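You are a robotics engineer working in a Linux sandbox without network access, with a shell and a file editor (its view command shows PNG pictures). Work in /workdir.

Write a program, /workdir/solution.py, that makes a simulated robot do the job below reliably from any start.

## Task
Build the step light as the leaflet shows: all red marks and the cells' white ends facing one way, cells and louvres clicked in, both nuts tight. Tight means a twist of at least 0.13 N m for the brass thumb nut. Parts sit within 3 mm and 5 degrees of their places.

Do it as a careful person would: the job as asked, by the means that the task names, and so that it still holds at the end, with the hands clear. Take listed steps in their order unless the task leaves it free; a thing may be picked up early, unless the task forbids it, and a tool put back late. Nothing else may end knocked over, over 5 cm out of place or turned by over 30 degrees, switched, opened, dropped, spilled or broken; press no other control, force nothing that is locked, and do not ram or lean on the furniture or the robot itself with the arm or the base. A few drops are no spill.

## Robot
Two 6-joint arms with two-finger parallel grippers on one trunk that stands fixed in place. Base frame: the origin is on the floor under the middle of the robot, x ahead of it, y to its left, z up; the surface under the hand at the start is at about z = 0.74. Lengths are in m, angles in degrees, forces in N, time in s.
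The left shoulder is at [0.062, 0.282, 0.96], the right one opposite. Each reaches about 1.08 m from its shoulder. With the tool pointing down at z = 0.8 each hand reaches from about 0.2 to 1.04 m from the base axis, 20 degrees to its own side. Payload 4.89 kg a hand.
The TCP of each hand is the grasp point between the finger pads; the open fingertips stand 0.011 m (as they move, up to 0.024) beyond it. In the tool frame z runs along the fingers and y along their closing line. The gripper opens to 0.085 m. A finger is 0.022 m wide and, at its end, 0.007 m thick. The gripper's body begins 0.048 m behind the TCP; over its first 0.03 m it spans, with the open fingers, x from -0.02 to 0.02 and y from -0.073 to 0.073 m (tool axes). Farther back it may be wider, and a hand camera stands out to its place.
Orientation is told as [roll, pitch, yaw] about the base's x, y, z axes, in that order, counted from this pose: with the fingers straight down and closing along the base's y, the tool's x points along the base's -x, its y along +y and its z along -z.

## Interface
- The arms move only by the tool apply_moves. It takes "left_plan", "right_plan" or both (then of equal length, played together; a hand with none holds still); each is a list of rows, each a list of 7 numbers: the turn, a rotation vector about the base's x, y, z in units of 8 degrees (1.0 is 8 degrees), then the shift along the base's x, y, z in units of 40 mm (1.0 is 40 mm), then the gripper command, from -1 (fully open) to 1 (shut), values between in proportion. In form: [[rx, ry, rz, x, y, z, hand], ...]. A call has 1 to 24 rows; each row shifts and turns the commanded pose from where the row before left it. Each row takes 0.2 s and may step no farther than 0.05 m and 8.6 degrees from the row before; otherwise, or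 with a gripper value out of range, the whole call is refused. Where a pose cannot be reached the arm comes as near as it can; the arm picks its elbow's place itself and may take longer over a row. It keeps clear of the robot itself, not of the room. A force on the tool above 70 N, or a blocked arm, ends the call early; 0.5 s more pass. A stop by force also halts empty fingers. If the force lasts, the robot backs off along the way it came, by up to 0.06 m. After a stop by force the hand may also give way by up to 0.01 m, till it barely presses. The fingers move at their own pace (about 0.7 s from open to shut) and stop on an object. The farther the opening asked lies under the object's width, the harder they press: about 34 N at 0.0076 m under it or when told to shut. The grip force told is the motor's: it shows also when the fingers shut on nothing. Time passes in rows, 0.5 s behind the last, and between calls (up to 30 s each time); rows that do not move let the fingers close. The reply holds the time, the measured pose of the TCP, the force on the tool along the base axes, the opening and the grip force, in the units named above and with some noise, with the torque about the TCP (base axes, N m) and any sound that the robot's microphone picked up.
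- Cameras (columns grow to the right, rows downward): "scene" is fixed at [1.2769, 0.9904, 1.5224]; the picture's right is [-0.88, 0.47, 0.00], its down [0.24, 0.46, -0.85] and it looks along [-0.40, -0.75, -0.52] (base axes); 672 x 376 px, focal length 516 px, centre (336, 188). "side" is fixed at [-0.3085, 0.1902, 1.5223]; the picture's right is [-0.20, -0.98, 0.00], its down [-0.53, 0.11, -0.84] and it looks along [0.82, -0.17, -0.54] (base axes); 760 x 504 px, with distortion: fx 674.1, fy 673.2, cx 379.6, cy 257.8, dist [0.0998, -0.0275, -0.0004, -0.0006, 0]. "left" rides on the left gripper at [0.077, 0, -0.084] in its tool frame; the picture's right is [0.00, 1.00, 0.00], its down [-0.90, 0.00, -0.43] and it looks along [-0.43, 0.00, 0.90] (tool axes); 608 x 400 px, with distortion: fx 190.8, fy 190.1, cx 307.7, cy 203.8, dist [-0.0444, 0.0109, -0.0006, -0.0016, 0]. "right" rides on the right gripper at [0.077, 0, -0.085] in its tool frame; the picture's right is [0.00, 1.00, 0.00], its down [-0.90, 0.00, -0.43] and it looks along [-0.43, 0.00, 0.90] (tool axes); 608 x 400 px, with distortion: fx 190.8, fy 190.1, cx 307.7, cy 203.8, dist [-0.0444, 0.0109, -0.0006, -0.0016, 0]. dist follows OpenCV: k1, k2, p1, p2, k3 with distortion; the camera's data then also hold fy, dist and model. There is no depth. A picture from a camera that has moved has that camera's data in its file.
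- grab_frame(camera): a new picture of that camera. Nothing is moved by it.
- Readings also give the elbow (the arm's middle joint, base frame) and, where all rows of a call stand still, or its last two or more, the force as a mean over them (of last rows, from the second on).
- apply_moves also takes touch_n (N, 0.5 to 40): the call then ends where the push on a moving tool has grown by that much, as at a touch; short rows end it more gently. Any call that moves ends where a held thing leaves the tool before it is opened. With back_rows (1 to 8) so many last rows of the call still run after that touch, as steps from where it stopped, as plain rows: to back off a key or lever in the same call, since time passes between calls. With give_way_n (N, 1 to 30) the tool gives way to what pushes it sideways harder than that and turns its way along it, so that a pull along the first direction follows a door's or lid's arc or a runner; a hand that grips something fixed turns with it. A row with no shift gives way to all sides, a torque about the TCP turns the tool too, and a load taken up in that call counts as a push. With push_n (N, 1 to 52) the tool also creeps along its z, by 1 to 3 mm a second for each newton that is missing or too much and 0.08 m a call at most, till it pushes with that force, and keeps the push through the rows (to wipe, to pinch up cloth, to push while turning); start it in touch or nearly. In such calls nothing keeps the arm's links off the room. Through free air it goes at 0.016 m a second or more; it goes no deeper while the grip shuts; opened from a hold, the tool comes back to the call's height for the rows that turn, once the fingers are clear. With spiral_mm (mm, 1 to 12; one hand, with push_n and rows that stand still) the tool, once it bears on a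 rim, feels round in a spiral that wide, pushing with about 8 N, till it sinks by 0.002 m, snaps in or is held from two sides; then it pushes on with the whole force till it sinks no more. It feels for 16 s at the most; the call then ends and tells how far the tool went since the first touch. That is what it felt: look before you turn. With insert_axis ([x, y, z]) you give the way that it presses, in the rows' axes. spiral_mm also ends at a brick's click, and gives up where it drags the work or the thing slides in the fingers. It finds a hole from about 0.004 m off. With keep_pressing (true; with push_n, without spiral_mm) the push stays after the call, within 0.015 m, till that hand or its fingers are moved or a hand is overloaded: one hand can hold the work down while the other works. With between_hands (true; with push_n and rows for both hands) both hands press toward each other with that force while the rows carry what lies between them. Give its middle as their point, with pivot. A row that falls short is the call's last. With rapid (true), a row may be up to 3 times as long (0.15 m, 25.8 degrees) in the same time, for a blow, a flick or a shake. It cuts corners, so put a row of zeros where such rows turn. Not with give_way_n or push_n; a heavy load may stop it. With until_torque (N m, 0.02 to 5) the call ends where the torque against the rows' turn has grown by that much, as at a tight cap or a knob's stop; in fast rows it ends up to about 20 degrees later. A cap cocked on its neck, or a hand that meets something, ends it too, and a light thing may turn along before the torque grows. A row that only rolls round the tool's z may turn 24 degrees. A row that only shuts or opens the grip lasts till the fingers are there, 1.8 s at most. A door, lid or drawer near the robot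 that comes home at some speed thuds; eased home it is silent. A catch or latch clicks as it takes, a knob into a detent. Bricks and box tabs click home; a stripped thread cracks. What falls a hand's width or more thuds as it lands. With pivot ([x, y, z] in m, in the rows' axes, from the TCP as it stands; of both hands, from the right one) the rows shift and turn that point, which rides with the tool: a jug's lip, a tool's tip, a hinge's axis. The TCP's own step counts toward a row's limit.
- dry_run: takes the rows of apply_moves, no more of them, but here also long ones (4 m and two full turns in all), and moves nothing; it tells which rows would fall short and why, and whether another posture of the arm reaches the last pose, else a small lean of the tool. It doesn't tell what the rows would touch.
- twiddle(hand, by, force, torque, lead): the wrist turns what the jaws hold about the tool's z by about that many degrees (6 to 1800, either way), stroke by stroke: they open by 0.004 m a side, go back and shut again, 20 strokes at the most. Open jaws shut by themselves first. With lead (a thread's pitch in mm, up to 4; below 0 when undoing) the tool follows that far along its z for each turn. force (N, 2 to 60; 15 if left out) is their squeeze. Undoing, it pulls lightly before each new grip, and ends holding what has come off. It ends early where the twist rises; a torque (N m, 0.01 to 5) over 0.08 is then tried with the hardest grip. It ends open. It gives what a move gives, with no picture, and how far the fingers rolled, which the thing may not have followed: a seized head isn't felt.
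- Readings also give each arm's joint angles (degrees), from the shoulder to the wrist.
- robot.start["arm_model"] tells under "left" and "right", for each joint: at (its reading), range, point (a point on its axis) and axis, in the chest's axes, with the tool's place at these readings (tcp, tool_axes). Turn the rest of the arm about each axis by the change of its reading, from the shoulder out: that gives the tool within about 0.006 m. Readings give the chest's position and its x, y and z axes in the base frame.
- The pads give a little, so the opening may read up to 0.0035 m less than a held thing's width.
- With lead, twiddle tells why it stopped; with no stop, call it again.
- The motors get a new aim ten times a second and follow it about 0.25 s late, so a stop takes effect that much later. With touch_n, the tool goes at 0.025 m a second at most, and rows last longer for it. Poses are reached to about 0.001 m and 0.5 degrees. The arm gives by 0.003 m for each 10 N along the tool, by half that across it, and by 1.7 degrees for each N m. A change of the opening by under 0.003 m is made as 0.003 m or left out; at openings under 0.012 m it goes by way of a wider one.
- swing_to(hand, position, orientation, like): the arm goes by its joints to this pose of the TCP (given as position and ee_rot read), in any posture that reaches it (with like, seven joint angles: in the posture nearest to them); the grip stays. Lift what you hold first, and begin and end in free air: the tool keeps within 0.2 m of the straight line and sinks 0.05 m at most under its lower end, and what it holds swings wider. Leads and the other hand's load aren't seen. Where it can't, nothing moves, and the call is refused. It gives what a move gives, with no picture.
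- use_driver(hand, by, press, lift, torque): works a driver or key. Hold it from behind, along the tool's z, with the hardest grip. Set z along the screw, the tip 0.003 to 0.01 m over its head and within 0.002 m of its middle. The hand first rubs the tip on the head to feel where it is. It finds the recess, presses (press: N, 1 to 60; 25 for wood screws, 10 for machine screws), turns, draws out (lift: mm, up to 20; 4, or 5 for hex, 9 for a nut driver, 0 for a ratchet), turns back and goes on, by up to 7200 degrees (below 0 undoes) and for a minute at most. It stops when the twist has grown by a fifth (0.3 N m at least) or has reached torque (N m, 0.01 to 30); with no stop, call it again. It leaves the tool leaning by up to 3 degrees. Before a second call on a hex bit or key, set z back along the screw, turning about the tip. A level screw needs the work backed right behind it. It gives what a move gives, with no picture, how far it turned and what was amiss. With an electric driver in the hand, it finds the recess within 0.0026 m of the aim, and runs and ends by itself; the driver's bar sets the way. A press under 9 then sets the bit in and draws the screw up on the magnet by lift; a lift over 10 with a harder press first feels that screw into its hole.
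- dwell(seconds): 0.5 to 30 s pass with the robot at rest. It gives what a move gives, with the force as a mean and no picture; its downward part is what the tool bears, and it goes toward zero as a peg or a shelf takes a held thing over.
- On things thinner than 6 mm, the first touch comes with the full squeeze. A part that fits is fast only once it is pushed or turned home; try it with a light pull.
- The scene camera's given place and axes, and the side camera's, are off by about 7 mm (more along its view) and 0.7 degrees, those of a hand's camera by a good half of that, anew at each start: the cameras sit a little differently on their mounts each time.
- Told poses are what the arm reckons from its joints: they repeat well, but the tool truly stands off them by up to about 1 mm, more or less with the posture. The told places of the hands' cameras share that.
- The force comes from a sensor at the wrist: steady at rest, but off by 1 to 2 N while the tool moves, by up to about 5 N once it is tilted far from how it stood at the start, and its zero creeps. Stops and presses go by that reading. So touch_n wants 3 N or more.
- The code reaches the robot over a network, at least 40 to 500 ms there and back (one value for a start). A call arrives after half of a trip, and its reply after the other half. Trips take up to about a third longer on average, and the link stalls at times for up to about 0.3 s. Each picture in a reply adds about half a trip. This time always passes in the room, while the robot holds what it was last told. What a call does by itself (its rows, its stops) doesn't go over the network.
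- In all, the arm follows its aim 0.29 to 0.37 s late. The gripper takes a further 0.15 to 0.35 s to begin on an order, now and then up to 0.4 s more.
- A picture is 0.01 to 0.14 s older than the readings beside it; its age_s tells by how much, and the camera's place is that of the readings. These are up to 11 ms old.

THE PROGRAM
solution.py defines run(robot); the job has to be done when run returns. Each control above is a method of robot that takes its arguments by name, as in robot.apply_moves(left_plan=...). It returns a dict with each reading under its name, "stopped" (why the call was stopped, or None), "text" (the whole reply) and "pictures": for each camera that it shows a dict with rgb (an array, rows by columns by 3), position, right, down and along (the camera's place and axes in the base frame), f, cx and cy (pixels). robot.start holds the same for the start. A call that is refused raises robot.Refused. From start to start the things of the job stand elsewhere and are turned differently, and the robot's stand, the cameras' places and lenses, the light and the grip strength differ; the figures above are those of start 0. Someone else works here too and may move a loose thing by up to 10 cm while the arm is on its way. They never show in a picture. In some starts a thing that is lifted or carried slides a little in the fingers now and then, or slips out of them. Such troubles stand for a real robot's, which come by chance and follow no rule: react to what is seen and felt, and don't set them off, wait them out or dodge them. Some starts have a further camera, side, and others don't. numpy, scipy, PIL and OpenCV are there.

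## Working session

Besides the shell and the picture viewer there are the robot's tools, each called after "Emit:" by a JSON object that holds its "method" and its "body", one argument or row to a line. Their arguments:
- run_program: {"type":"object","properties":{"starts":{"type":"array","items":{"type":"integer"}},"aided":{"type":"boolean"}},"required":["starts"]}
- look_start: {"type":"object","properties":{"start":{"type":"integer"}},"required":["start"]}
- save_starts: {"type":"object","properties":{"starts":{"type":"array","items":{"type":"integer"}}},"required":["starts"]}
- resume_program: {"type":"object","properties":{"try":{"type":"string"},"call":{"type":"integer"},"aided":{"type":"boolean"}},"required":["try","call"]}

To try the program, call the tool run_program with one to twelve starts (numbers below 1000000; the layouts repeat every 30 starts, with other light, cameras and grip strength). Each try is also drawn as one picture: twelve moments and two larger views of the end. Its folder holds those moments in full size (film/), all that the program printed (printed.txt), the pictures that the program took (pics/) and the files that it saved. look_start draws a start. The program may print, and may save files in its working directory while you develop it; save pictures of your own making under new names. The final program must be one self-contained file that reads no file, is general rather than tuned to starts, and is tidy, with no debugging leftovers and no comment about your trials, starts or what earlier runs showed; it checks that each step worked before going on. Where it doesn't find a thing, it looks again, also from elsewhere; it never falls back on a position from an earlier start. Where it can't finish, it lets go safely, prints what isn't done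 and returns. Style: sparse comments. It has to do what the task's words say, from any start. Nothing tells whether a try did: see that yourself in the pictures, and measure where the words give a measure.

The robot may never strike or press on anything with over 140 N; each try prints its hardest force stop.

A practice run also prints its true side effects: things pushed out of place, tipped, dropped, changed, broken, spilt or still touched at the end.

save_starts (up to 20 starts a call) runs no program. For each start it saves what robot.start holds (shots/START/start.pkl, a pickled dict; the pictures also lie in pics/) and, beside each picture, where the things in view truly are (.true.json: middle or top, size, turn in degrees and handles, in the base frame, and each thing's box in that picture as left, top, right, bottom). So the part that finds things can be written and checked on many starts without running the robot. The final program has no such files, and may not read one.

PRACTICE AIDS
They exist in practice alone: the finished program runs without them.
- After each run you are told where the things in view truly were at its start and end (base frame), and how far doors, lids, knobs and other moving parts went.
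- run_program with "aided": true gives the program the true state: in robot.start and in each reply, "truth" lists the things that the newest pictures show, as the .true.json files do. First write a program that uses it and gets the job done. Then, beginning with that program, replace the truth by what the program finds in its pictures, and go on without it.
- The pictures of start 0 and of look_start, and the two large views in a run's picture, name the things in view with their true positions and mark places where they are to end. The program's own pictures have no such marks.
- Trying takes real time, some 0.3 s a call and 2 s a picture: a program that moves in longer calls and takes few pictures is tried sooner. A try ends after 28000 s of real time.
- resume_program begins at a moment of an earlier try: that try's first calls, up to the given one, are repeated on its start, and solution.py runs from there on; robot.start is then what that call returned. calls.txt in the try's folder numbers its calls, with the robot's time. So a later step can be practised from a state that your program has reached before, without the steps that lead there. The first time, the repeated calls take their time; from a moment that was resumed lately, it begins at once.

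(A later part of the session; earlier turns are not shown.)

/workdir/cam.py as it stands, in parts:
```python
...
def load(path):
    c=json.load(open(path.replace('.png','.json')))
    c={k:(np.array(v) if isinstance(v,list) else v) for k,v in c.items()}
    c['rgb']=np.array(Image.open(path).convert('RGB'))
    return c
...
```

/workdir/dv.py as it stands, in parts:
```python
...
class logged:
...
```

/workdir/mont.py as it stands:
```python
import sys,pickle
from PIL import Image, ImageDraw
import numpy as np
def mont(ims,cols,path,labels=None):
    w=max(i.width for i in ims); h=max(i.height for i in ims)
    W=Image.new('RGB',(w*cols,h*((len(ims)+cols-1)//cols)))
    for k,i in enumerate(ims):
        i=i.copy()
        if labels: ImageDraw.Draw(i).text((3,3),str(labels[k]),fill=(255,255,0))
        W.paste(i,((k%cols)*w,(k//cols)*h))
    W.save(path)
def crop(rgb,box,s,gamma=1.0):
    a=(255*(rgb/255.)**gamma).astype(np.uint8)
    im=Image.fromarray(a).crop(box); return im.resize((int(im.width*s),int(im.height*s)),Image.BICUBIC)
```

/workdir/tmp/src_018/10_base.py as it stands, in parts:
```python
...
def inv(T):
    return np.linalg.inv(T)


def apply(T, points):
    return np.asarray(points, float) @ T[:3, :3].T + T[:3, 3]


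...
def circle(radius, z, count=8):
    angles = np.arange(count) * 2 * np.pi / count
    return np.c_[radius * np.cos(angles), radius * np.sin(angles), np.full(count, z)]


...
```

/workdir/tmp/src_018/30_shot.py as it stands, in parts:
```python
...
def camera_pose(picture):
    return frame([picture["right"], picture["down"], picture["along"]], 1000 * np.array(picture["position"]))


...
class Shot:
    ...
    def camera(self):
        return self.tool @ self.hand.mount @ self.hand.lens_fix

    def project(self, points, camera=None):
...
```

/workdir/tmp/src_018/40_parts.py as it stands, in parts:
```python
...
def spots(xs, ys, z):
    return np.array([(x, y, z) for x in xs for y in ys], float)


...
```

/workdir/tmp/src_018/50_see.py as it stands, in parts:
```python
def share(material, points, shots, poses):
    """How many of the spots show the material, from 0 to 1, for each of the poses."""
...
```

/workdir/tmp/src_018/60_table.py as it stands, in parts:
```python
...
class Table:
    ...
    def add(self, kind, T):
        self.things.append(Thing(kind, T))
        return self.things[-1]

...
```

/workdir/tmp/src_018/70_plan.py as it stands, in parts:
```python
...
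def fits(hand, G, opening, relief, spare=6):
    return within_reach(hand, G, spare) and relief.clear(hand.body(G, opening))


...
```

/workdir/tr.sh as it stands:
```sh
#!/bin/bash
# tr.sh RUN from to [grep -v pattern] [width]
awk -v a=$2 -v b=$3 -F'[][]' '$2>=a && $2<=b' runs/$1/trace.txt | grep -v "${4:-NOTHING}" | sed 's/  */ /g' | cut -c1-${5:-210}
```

```bash
cd /workdir && cat > tmp/v4.py <<'E'
import sys; sys.path.insert(0,'/workdir')
from dv import *
ims=[];lab=[]
for a in sys.argv[1:]:
    r,ids,p=a.split(':'); S=logged(r); P=np.array([p.split(',')],float)
    for i in ids.split(','):
        s=S[int(i)]; u,v=s.project(P)[0].astype(int); ims.append(crop(s.raw,(u-45,v-45,u+45,v+45),4,0.6)); lab.append(r+':'+i)
mont(ims,4,'tmp/a.png',lab)
E
grep "askew" runs/018_start77/trace.txt | sed -n '8,9p' | cut -c1-250;  grep "askew" runs/018_start80/trace.txt | sed -n '6,7p' | cut -c1-250; python3 - <<'E'
import sys; sys.path.insert(0,'/workdir')
from dv import *
for r,i in (('018_start77',113),('018_start80',97),('018_start83',114)):
    S=logged(r)
    for t in S[i].info['truth']:
        if 'louvre' in t['name']: print(r,{k:t[k] for k in t if k in('name','centre','size','yaw','foot_top_z','tilt')})
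E
```

```text
[440]  askew [121, 122] 0.71 [645.37 144.86 792.1  -86.34  -0.25   3.65] 0.70 [642.54 179.66 790.74 -85.61  -1.4    4.73] 0.70 [647.71 109.91 792.42 -86.14  -0.19   3.95]
[444]  askew [123, 124] 0.67 [648.74 146.64 785.6  -85.97   0.01   0.  ] 0.67 [652.04 110.25 786.34 -87.91   0.01   0.  ] 0.67 [646.84 182.39 784.77 -81.13  -0.01   0.01]
[362]  askew [97, 98] 0.71 [726.54  18.34 795.82 -46.4   -1.17   1.46] 0.69 [702.78  43.11 796.73 -45.19  -0.38   0.11] 0.67 [698.85  40.97 783.67 -38.73  -0.82  -1.51]
[366]  askew [99, 100] 0.68 [699.38  43.27 793.85 -48.08   3.58  -0.4 ] 0.67 [676.5   69.14 791.35 -43.52   5.41  -4.09] 0.66 [725.6   17.25 789.38 -48.63  -0.76  -0.01]
018_start77 {'name': 'black louvre', 'centre': [0.73, 0.144, 0.745], 'size': [0.02, 0.054, 0.011], 'yaw': -47.0, 'tilt': 180, 'foot_top_z': [0.74, 0.751]}
018_start77 {'name': 'black louvre', 'centre': [0.647, 0.146, 0.793], 'size': [0.02, 0.054, 0.011], 'yaw': -86.0, 'tilt': 0, 'foot_top_z': [0.788, 0.799]}
018_start77 {'name': 'black louvre', 'centre': [0.649, 0.11, 0.793], 'size': [0.02, 0.054, 0.011], 'yaw': -86.0, 'tilt': 0, 'foot_top_z': [0.788, 0.799]}
018_start77 {'name': 'black louvre', 'centre': [0.644, 0.182, 0.793], 'size': [0.02, 0.054, 0.011], 'yaw': -86.0, 'tilt': 0, 'foot_top_z': [0.788, 0.799]}
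018_start80 {'name': 'black louvre', 'centre': [0.7, 0.042, 0.793], 'size': [0.02, 0.054, 0.011], 'yaw': -44.0, 'tilt': 0, 'foot_top_z': [0.788, 0.799]}
018_start80 {'name': 'black louvre', 'centre': [0.769, 0.077, 0.745], 'size': [0.02, 0.054, 0.011], 'yaw': -35.0, 'tilt': 180, 'foot_top_z': [0.74, 0.751]}
018_start80 {'name': 'black louvre', 'centre': [0.725, 0.017, 0.793], 'size': [0.02, 0.054, 0.011], 'yaw': -45.0, 'tilt': 0, 'foot_top_z': [0.788, 0.799]}
018_start80 {'name': 'black louvre', 'centre': [0.674, 0.067, 0.793], 'size': [0.02, 0.054, 0.011], 'yaw': -44.0, 'tilt': 0, 'foot_top_z': [0.788, 0.799]}
018_start83 {'name': 'black louvre', 'centre': [0.708, 0.096, 0.75], 'size': [0.02, 0.054, 0.011], 'yaw': 41.0, 'tilt': 90, 'foot_top_z': [0.74, 0.76]}
018_start83 {'name': 'black louvre', 'centre': [0.779, 0.077, 0.793], 'size': [0.02, 0.054, 0.011], 'yaw': -139.0, 'tilt': 0, 'foot_top_z': [0.788, 0.799]}
018_start83 {'name': 'black louvre', 'centre': [0.752, 0.053, 0.793], 'size': [0.02, 0.054, 0.011], 'yaw': -139.0, 'tilt': 0, 'foot_top_z': [0.788, 0.799]}
018_start83 {'name': 'black louvre', 'centre': [0.725, 0.029, 0.793], 'size': [0.02, 0.054, 0.011], 'yaw': -139.0, 'tilt': 0, 'foot_top_z': [0.788, 0.799]}
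```

```bash
cd /workdir && python3 tmp/v4.py 018_start77:113,114:730,144,745 018_start80:97,98:769,77,745 018_start83:114,115:708,96,750 018_start77:87,88:548,-122,745
```

```text
(no output)
```

View /workdir/tmp/a.png

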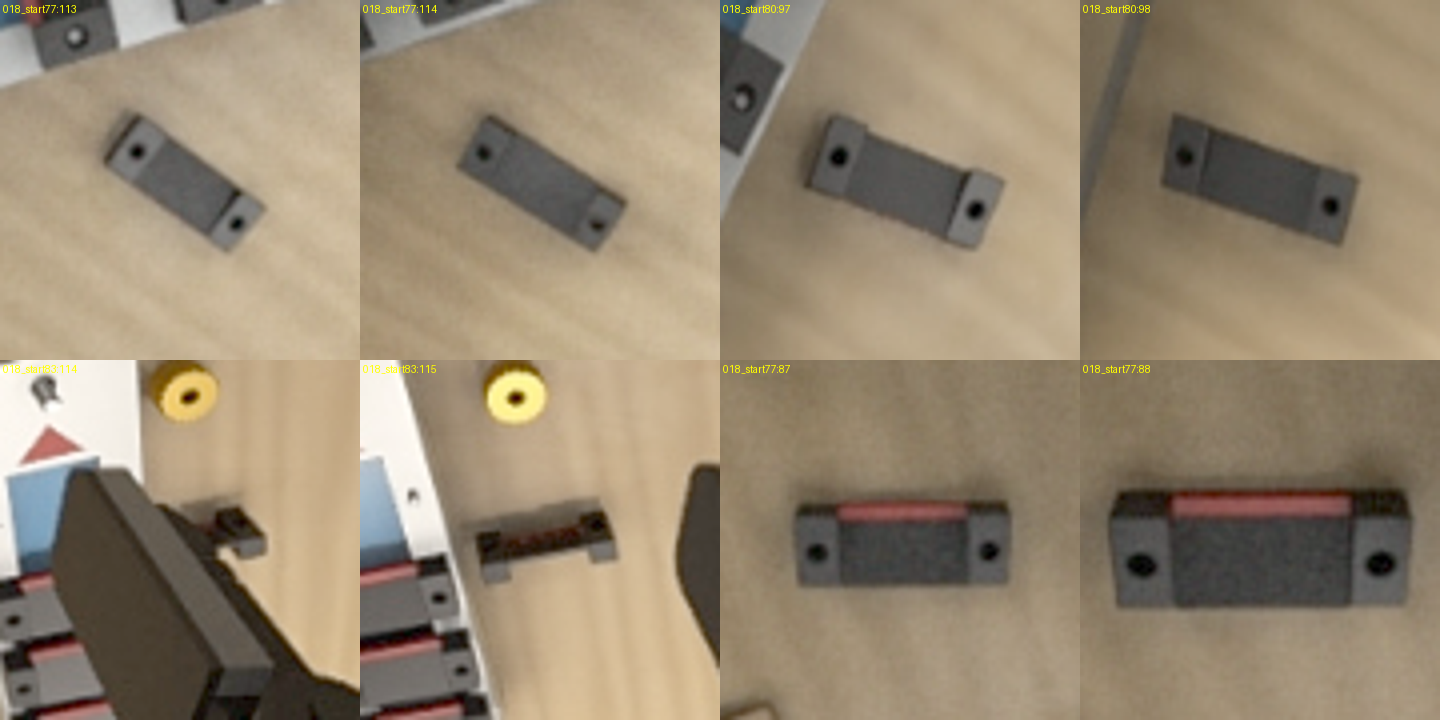

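```bash
cd /workdir && ./tr.sh 018_start82 46 135 "frame\|apply" 200 | grep -v "^\[5[01]\] fit" | head -60; python3 - <<'E'
import sys,glob,pickle; sys.path.insert(0,'/workdir')
for d in sorted(glob.glob('runs/01[678]_start*')):
    try: L=pickle.load(open(d+'/log.pkl','rb')); t=open(d+'/trace.txt').read()
    except Exception: continue
    seen={}
    for l in L:
        for x in l['truth'] or []:
            if x.get('tilt',0)>40 and 'leaflet' not in x['name'] and 'cell' not in x['name']: seen[x['name']]=x['tilt']
    nat=sum('left the tool' in l and 'injected' not in l and 'apply' in l for l in t.split('\n'))
    if seen or nat: print(d,seen,'natural',nat)
E
```

```text
[46] INJECT at row 6
[46] TROUBLE in fill the cell has slipped out of the fingers
[47] FILL cell@-57
[47] FIND_AGAIN cell[ 596.47 -75.2 740. -150.3 0. 0. ]
[51] askew [19, 20] 1.00 [ 638.11 -116.61 746.34 -116.66 -0. 0. ] 1.00 [ 602.36 -88.29 745.77 -130.21 -0. 0. ] 1.00 [ 675.35 -135.95 747.54 -115.58 -0. 0. ]
[51] CHECK_NEIGHBOURS cell[ 601.37 -88.97 746. -129.91 -0. 0. ] 
[51] found cell[ 601.37 -88.97 746. -129.91 -0. 0. ]
[51] PICK cell[ 601.37 -88.97 746. -129.91 -0. 0. ] right cost 0.8 hold [ 0. 0. 26.75 180. 0. 0. ]
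[55] fit 27 cell [21, 22] [ 601.19 -89.07 746.34 -129.96 -0.26 0.22] d [ 3.25 0.07 2.32 0. -0.34 -0.47] sup 0.88 n 186 err [0.19 0.05 0.21]
[55] fit 28 cell [21, 22] [ 601.32 -88.93 746. -129.92 -0. 0. ] d [-0.19 0.01 0. -0. -0. 0.03] sup 0.89 n 186 err [0.12 0.05 0.21]
[55] fit 29 cell [21, 22] [ 601.18 -89.09 746.37 -129.96 -0.29 0.24] d [ 0.21 -0.07 0.37 -0. -0.37 -0.05] sup 0.88 n 186 err [0.19 0.05 0.21]
[55] fit 30 cell [21, 22] [ 601.32 -88.93 746. -129.92 -0. 0. ] d [-0.22 0.01 0. -0. -0. 0.04] sup 0.89 n 186 err [0.12 0.05 0.21]
[58] fit 31 cell [23] [ 601.28 -88.77 746. -130.07 -0. 0. ] d [-0.1 -0.13 -0. 0. 0. -0.15] sup 0.83 n 104 err [0.11 0.06 0.23]
[58] fit 32 cell [21, 22, 23] [ 601.31 -88.85 746. -130.02 -0. 0. ] d [ 0.04 0.07 0. -0. -0. 0.05] sup 0.86 n 289 err [0.08 0.04 0.16]
[65] fit 33 cell [24] [583.47 18.22 811.91 73.12 -0.06 0.26] d [-2.34 -0.21 0. 0. 0. -0.02] sup 0.83 n 43 err [0.11 0.12 0.29]
[65] fit 34 cell [25] [468.81 52.76 812.01 73.14 -0.06 0.03] d [-2.39 -0.25 0.01 0. 0. 0. ] sup 0.95 n 43 err [0.1 0.11 0.29]
[65] TROUBLE in fill the cell has slid in the fingers
[66] SET_DOWN right [ 601.31 -88.85 746. -130.02 -0. 0. ]
[72] FILL cell@-57
[72] PICK cell[ 601.47 -88.78 746. -130.1 0. 0. ] right cost 0.8 hold [ 0. 0. 26.75 180. 0. 0. ]
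[74] fit 35 cell [26] [ 602.7 -88.17 746. -130.1 -0. 0. ] d [ 1.32 0.17 -0. -0. -0. 1.11] sup 0.93 n 104 err [0.12 0.07 0.28]
[77] fit 36 cell [27] [ 603.11 -88.21 746. -130.04 -0. 0. ] d [-0.24 0.33 -0. -0. 0. 0.06] sup 0.81 n 104 err [0.11 0.06 0.23]
[77] fit 37 cell [26, 27] [ 602.95 -88.25 746. -130.04 -0. 0. ] d [ 0.14 -0.1 0. 0. -0. 0.01] sup 0.87 n 208 err [0.09 0.05 0.18]
[84] fit 38 cell [28] [583.19 18.32 811.82 73.36 -0.31 0.05] d [-2.65 -0.22 0.01 0. 0. -0.06] sup 0.82 n 43 err [0.11 0.11 0.29]
[84] fit 39 cell [29] [468.59 52.16 812.6 72.84 0.23 -0.1 ] d [-2.57 -0.24 0.01 0. 0. -0.03] sup 0.90 n 43 err [0.11 0.11 0.29]
[84] TROUBLE in fill the cell has slid in the fingers
[85] SET_DOWN right [ 602.95 -88.25 746. -130.04 -0. 0. ]
[91] FILL cell@-57
[91] PICK cell[ 604.05 -88.17 746. -130.1 0. 0. ] right cost 0.8 hold [ 0. 0. 26.75 180. 0. 0. ]
[93] fit 40 cell [30] [ 604.47 -87.48 746. -129.48 -0. 0. ] d [ 1.47 0.01 -0. -0. -0. 1.55] sup 0.92 n 104 err [0.12 0.07 0.28]
[96] fit 41 cell [31] [ 604.7 -87.5 746. -129.42 -0. 0. ] d [-0.13 0.19 -0. -0. -0. 0.06] sup 0.85 n 104 err [0.11 0.06 0.22]
[96] fit 42 cell [30, 31] [ 604.6 -87.5 746. -129.46 -0. 0. ] d [ 0.06 -0.09 0. 0. -0. -0.04] sup 0.87 n 208 err [0.08 0.04 0.18]
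[103] fit 43 cell [32] [583.17 16.07 811.91 72.69 0.06 -0.01] d [-2.94 -0.23 0.01 0. 0. -0.1 ] sup 0.83 n 43 err [0.12 0.12 0.29]
[103] fit 44 cell [33] [468.16 52.06 812.11 72.83 0.04 0.01] d [-2.85 -0.2 0.01 0. 0. 0.04] sup 0.88 n 43 err [0.11 0.12 0.29]
[103] TROUBLE in fill the cell has slid in the fingers
[104] SET_DOWN right [ 604.6 -87.5 746. -129.46 -0. 0. ]
[111] FILL cell@-57
[111] PICK cell[ 605.06 -87.36 746. -129.5 0. 0. ] right cost 0.8 hold [ 0. 0. 26.75 180. 0. 0. ]
[113] fit 45 cell [34] [ 605.78 -87.3 746. -131.08 -0. 0. ] d [ 1.56 0.17 -0. -0. -0. 0.53] sup 0.90 n 104 err [0.13 0.07 0.27]
[116] fit 46 cell [35] [ 605.75 -87.3 746. -130.88 -0. 0. ] d [ 0.02 -0.02 -0. 0. 0. 0.2 ] sup 0.85 n 104 err [0.11 0.06 0.23]
[116] fit 47 cell [34, 35] [ 605.76 -87.31 746. -130.99 -0. 0. ] d [-0. 0.01 -0. 0. -0. -0.11] sup 0.87 n 208 err [0.08 0.04 0.17]
[119] TROUBLE in pick the fingers did not get the cell
[119] TROUBLE in fill the fingers did not get the cell
[120] FILL cell@-57
[120] FIND_AGAIN cell[ 605.76 -87.31 746. -130.99 -0. 0. ]
[124] askew [36, 37] 1.00 [ 639.12 -115.62 747.37 -118.97 -0. 0. ] 1.00 [ 675.47 -136.4 748.38 -119.4 0. 0. ] 1.00 [ 605.81 -85.7 746.21 -131.33 0. 0. ]
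[124] fit 48 cell [36, 37] [ 638.79 -116.56 747.06 -119.81 -1.3 0.73] d [ 0.98 0.17 -0.31 0. -1.49 -0.84] sup 0.89 n 206 err [0.22 0.12 0.45]
[124] fit 49 cell [36, 37] [ 639.25 -116.39 746. -119.17 -0. 0. ] d [-0.37 0.31 0. -0. -0. 0.65] sup 0.86 n 206 err [0.09 0.08 0.33]
[124] fit 50 cell [36, 37] [ 675.44 -137.4 746.9 -119.86 -0.87 0.5 ] d [ 0.89 0.46 -1.47 0. -1. -0.46] sup 0.92 n 206 err [0.22 0.18 0.59]
[124] fit 51 cell [36, 37] [ 675.93 -137.34 746. -119.41 -0. 0. ] d [-0.3 0.39 0. -0. -0. 0.45] sup 0.93 n 206 err [0.1 0.08 0.33]
[124] fit 52 cell [36, 37] [ 604.73 -87.24 747.42 -130.57 -0.99 0.87] d [ 1.87 0.21 1.21 0. -1.32 0.76] sup 0.87 n 206 err [0.2 0.07 0.28]
[124] fit 53 cell [36, 37] [ 604.82 -87.14 747.42 -130.56 -0. 0. ] d [-0.14 0. -0. 0. -0. 0.01] sup 0.89 n 206 err [0.11 0.06 0.28]
[124] fit 54 cell [36, 37] [ 638.73 -116.59 747.21 -119.91 -1.56 0.89] d [ 0.64 0.81 -3.44 0. -1.8 -0.44] sup 0.89 n 206 err [0.22 0.12 0.45]
[124] fit 55 cell [36, 37] [ 638.86 -116.37 747.21 -119.38 -0. 0. ] d [-0.26 0.01 -0. 0. -0. 0.53] sup 0.88 n 206 err [0.1 0.07 0.32]
[124] fit 56 cell [36, 37] [ 638.7 -116.59 747.24 -119.95 -1.61 0.97] d [ 0.48 1.11 -3.68 0. -1.88 0.63] sup 0.89 n 206 err [0.22 0.12 0.45]
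[124] fit 57 cell [36, 37] [ 638.86 -116.37 747.24 -119.38 -0. 0. ] d [-0.27 0.02 -0. 0. -0. 0.57] sup 0.88 n 206 err [0.1 0.07 0.32]
[124] fit 58 cell [36, 37] [ 675.26 -137.39 747.26 -120. -1.11 0.67] d [ 0.38 4.67 -9.86 0. -1.47 -1.82] sup 0.92 n 206 err [0.22 0.18 0.6 ]
[124] fit 59 cell [36, 37] [ 675.37 -137.24 747.26 -119.39 -0. 0. ] d [-0.19 0.02 -0. 0. -0. 0.61] sup 0.91 n 206 err [0.11 0.08 0.33]
[124] CHECK_NEIGHBOURS cell[ 604.82 -87.14 747.42 -130.56 -0. 0. ] 
[124] found cell[ 604.82 -87.14 747.42 -130.56 -0. 0. ]
runs/016_start30 {} natural 1
runs/016_start36 {} natural 3
runs/017_start64 {} natural 2
runs/017_start65 {} natural 2
runs/017_start66 {} natural 1
runs/017_start67 {'white reflector': 46} natural 1
runs/017_start68 {} natural 2
runs/017_start70 {} natural 2
runs/018_start73 {'blue lens': 180} natural 0
runs/018_start75 {'step light cover': 180} natural 0
runs/018_start77 {'black louvre': 180} natural 0
runs/018_start78 {'green lamp board': 180} natural 0
runs/018_start80 {'black louvre': 180} natural 0
runs/018_start82 {} natural 2
runs/018_start83 {'black louvre': 90} natural 0
```

```bash
cd /workdir && cat > tmp/v5.py <<'E'
import sys; sys.path.insert(0,'/workdir')
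from dv import *
ims=[];lab=[]
def picks(r,name,flipped,n=2):
    S=logged(r); out=[]
    for i,l in enumerate(S.L):
        for t in l['truth'] or []:
            if name in t['name'] and (t.get('tilt',0)>170)==flipped and not l['load'] and t['foot_top_z'][0]<0.755:
                P=np.array([t['centre']])*1e3; cam=camera_pose(l['pic']); q=apply(inv(cam),P)[0]
                if q[2]>0 and abs(q[0]/q[2])<0.35 and -0.6<q[1]/q[2]<0.15 and np.linalg.norm(q)<215: out.append((np.linalg.norm(q),i,P))
    for d,i,P in sorted(out,key=lambda o:-o[0])[:n]:
        s=S[i]; u,v=s.project(P)[0].astype(int); ims.append(crop(s.raw,(u-110,max(0,v-120),u+110,max(0,v-120)+240),1.7,0.8)); lab.append(f'{r}:{i} {flipped}')
for r,n in (('018_start73','lens'),('018_start78','board'),('018_start75','cover')):
    picks(r,n,True); picks('018_start79',n,False,2 if n!='cover' else 1)
picks('018_start79','reflector',False,1)
mont(ims,4,'tmp/a.png',lab)
E
python3 tmp/v5.py
```

```text
(no output)
```

View /workdir/tmp/a.png

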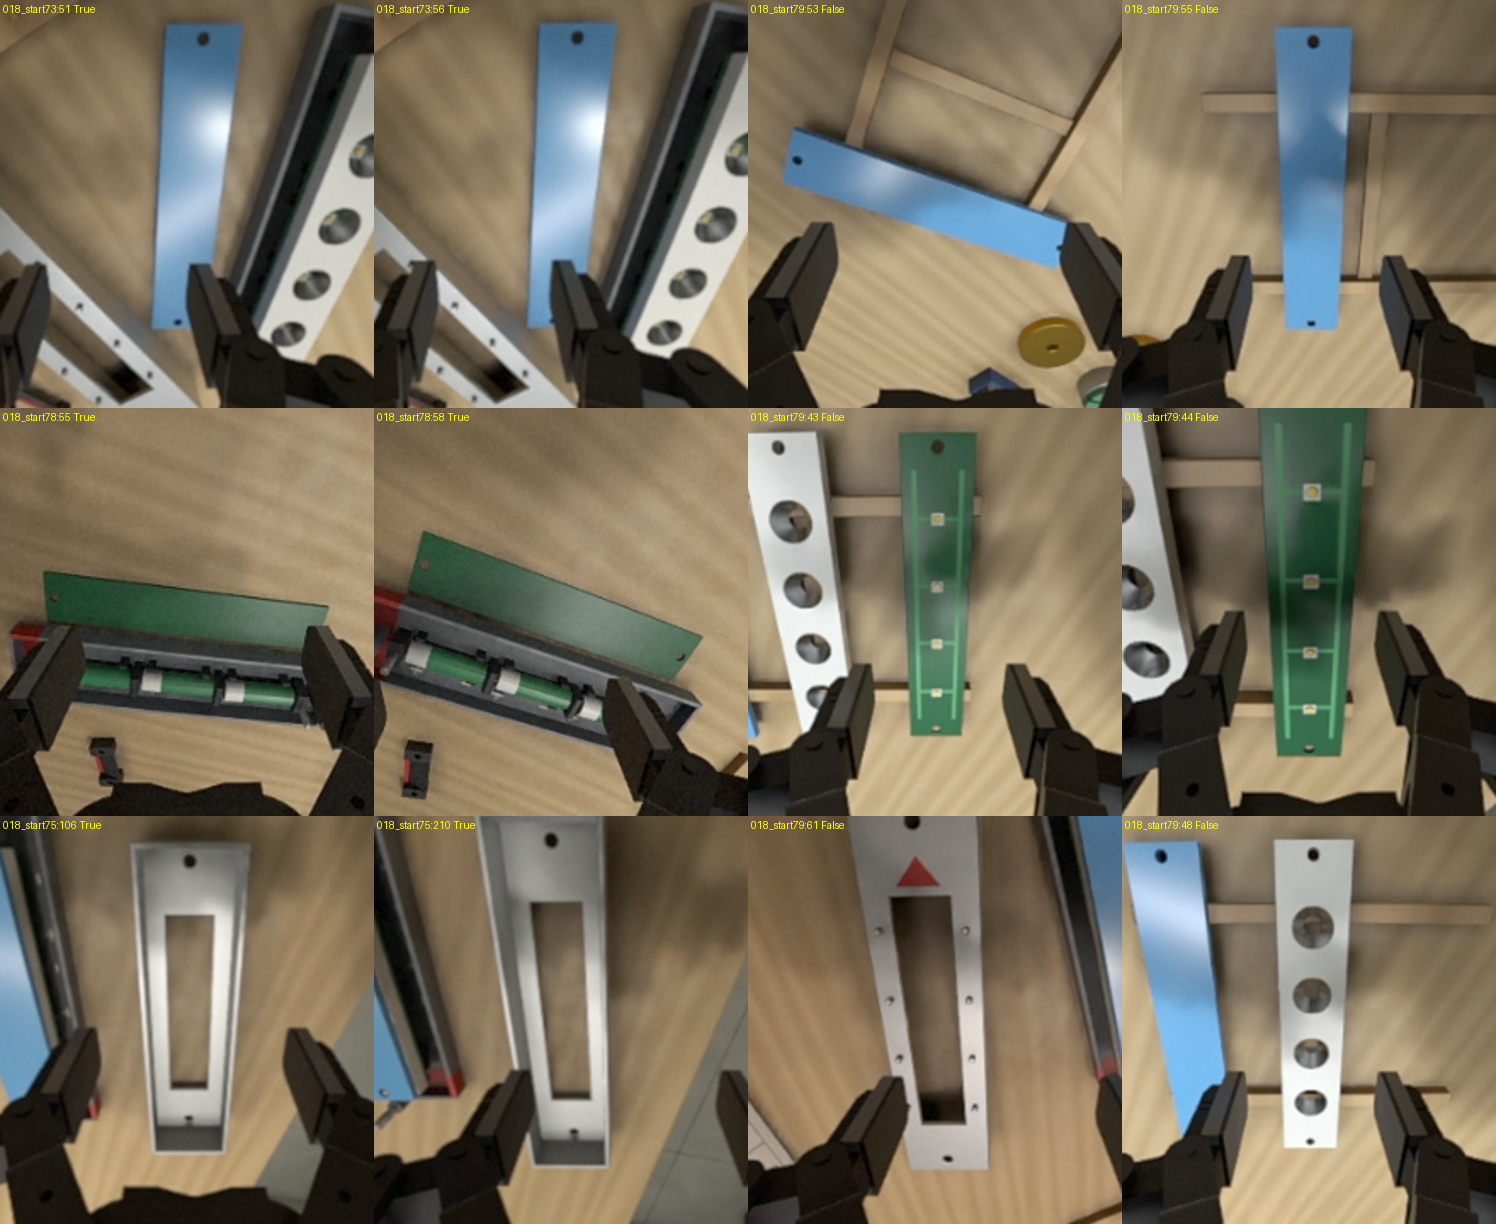

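```bash
cd /workdir && python3 - <<'E'
import sys; sys.path.insert(0,'/workdir')
from dv import *
for r,i,n in (('018_start75',106,'cover'),('018_start79',61,'cover'),('018_start78',58,'board'),('018_start79',43,'board'),('018_start79',48,'refl')):
    for t in logged(r).L[i]['truth']:
        if n in t['name']: print(r,{k:t[k] for k in t if k in('name','centre','size','yaw','foot_top_z','tilt')})
# face contrast statistics
import glob
led=spots((-54,-18,18,54),(0,),2); between=spots((-72,-36,0,36,72),(0,),2)
cups=np.vstack([circle(7.5,10,6)+[x,0,0] for x in (-54,-18,18,54)]); flat=spots((-72,-36,0,36,72),(-6,6),10)
for d in sorted(glob.glob('runs/01[78]_start*')):
    try: F=pickle.load(open(d+'/fits.pkl','rb'))
    except Exception: continue
    S=logged(d[5:]); out=[]; done=set()
    for f in F:
        if f['kind'] in('board','reflector') and f['support']>0.7 and f['pose'][2,3]<760 and S.L[f['shots'][0]]['load'] is None and (f['kind'],f['shots'][0]) not in done:
            sh=[S[j] for j in f['shots']]; h=sh[0].camera[2,3]-740
            if h>200 or h<160: continue
            done.add((f['kind'],f['shots'][0]))
            m,a,b=('green',between,led) if f['kind']=='board' else ('white',flat,cups)
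            out.append('%s%d %.2f-%.2f'%(f['kind'][0],len(sh),share(m,a,sh,f['pose']),share(m,b,sh,f['pose'])))
    print(d[5:],' | '.join(out[:7]))
E
```

```text
018_start75 {'name': 'step light cover', 'centre': [0.62, 0.184, 0.757], 'size': [0.224, 0.058, 0.035], 'yaw': 60.0, 'tilt': 180, 'foot_top_z': [0.74, 0.775]}
018_start79 {'name': 'step light cover', 'centre': [0.857, -0.013, 0.757], 'size': [0.224, 0.058, 0.035], 'yaw': -145.0, 'tilt': 0, 'foot_top_z': [0.74, 0.775]}
018_start78 {'name': 'green lamp board', 'centre': [0.65, 0.121, 0.741], 'size': [0.186, 0.036, 0.003], 'yaw': -125.0, 'tilt': 180, 'foot_top_z': [0.74, 0.743]}
018_start79 {'name': 'green lamp board', 'centre': [0.849, 0.314, 0.751], 'size': [0.186, 0.036, 0.003], 'yaw': -112.0, 'tilt': 0, 'foot_top_z': [0.75, 0.753]}
018_start79 {'name': 'white reflector', 'centre': [0.916, 0.287, 0.755], 'size': [0.186, 0.036, 0.01], 'yaw': -112.0, 'tilt': 0, 'foot_top_z': [0.75, 0.76]}
017_start60 b1 0.97-0.00
017_start61 b1 0.91-0.00
017_start62 b1 1.00-0.00 | r1 1.00-0.02
017_start63 b1 1.00-0.00 | r1 1.00-0.00
017_start64 b1 1.00-0.00 | b2 0.72-0.00 | b2 0.77-0.00 | b2 0.75-0.00 | b2 0.74-0.00 | b2 0.74-0.00 | b2 0.78-0.00
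017_start65 b1 1.00-0.00
017_start66 b1 0.98-0.00 | r1 1.00-0.05
017_start67 b1 1.00-0.00
017_start68 b1 1.00-0.00 | r1 1.00-0.07
017_start69 b1 1.00-0.00 | r1 1.00-0.06
017_start70 b1 0.91-0.00 | b2 0.84-0.00
017_start71 b1 1.00-0.00 | r1 1.00-0.03
018_start73 b1 1.00-0.00 | r1 1.00-0.01
018_start74 b1 1.00-0.00 | r1 0.94-0.27 | r1 1.00-0.06 | r2 1.00-0.11
018_start75 b1 0.98-0.00 | b2 0.98-0.00 | b2 0.99-0.00 | b2 0.96-0.00 | b2 1.00-0.00 | b1 0.93-0.00 | r2 1.00-0.22
018_start76 b1 1.00-0.00 | b2 0.91-0.00 | r1 1.00-0.03 | r2 1.00-0.08
018_start77 b1 1.00-0.00 | b2 1.00-0.00 | r1 1.00-0.10 | r2 1.00-0.17
018_start78 b1 1.00-0.00 | b2 0.92-0.95 | b1 0.96-0.92 | b1 0.81-0.75 | r1 1.00-0.05
018_start79 b1 1.00-0.00 | r1 1.00-0.04
018_start80 b1 0.99-0.00 | b2 0.85-0.00 | r1 1.00-0.12
018_start82 b1 1.00-0.00
018_start83 b1 1.00-0.00 | b2 0.78-0.00 | r2 0.99-0.07
```

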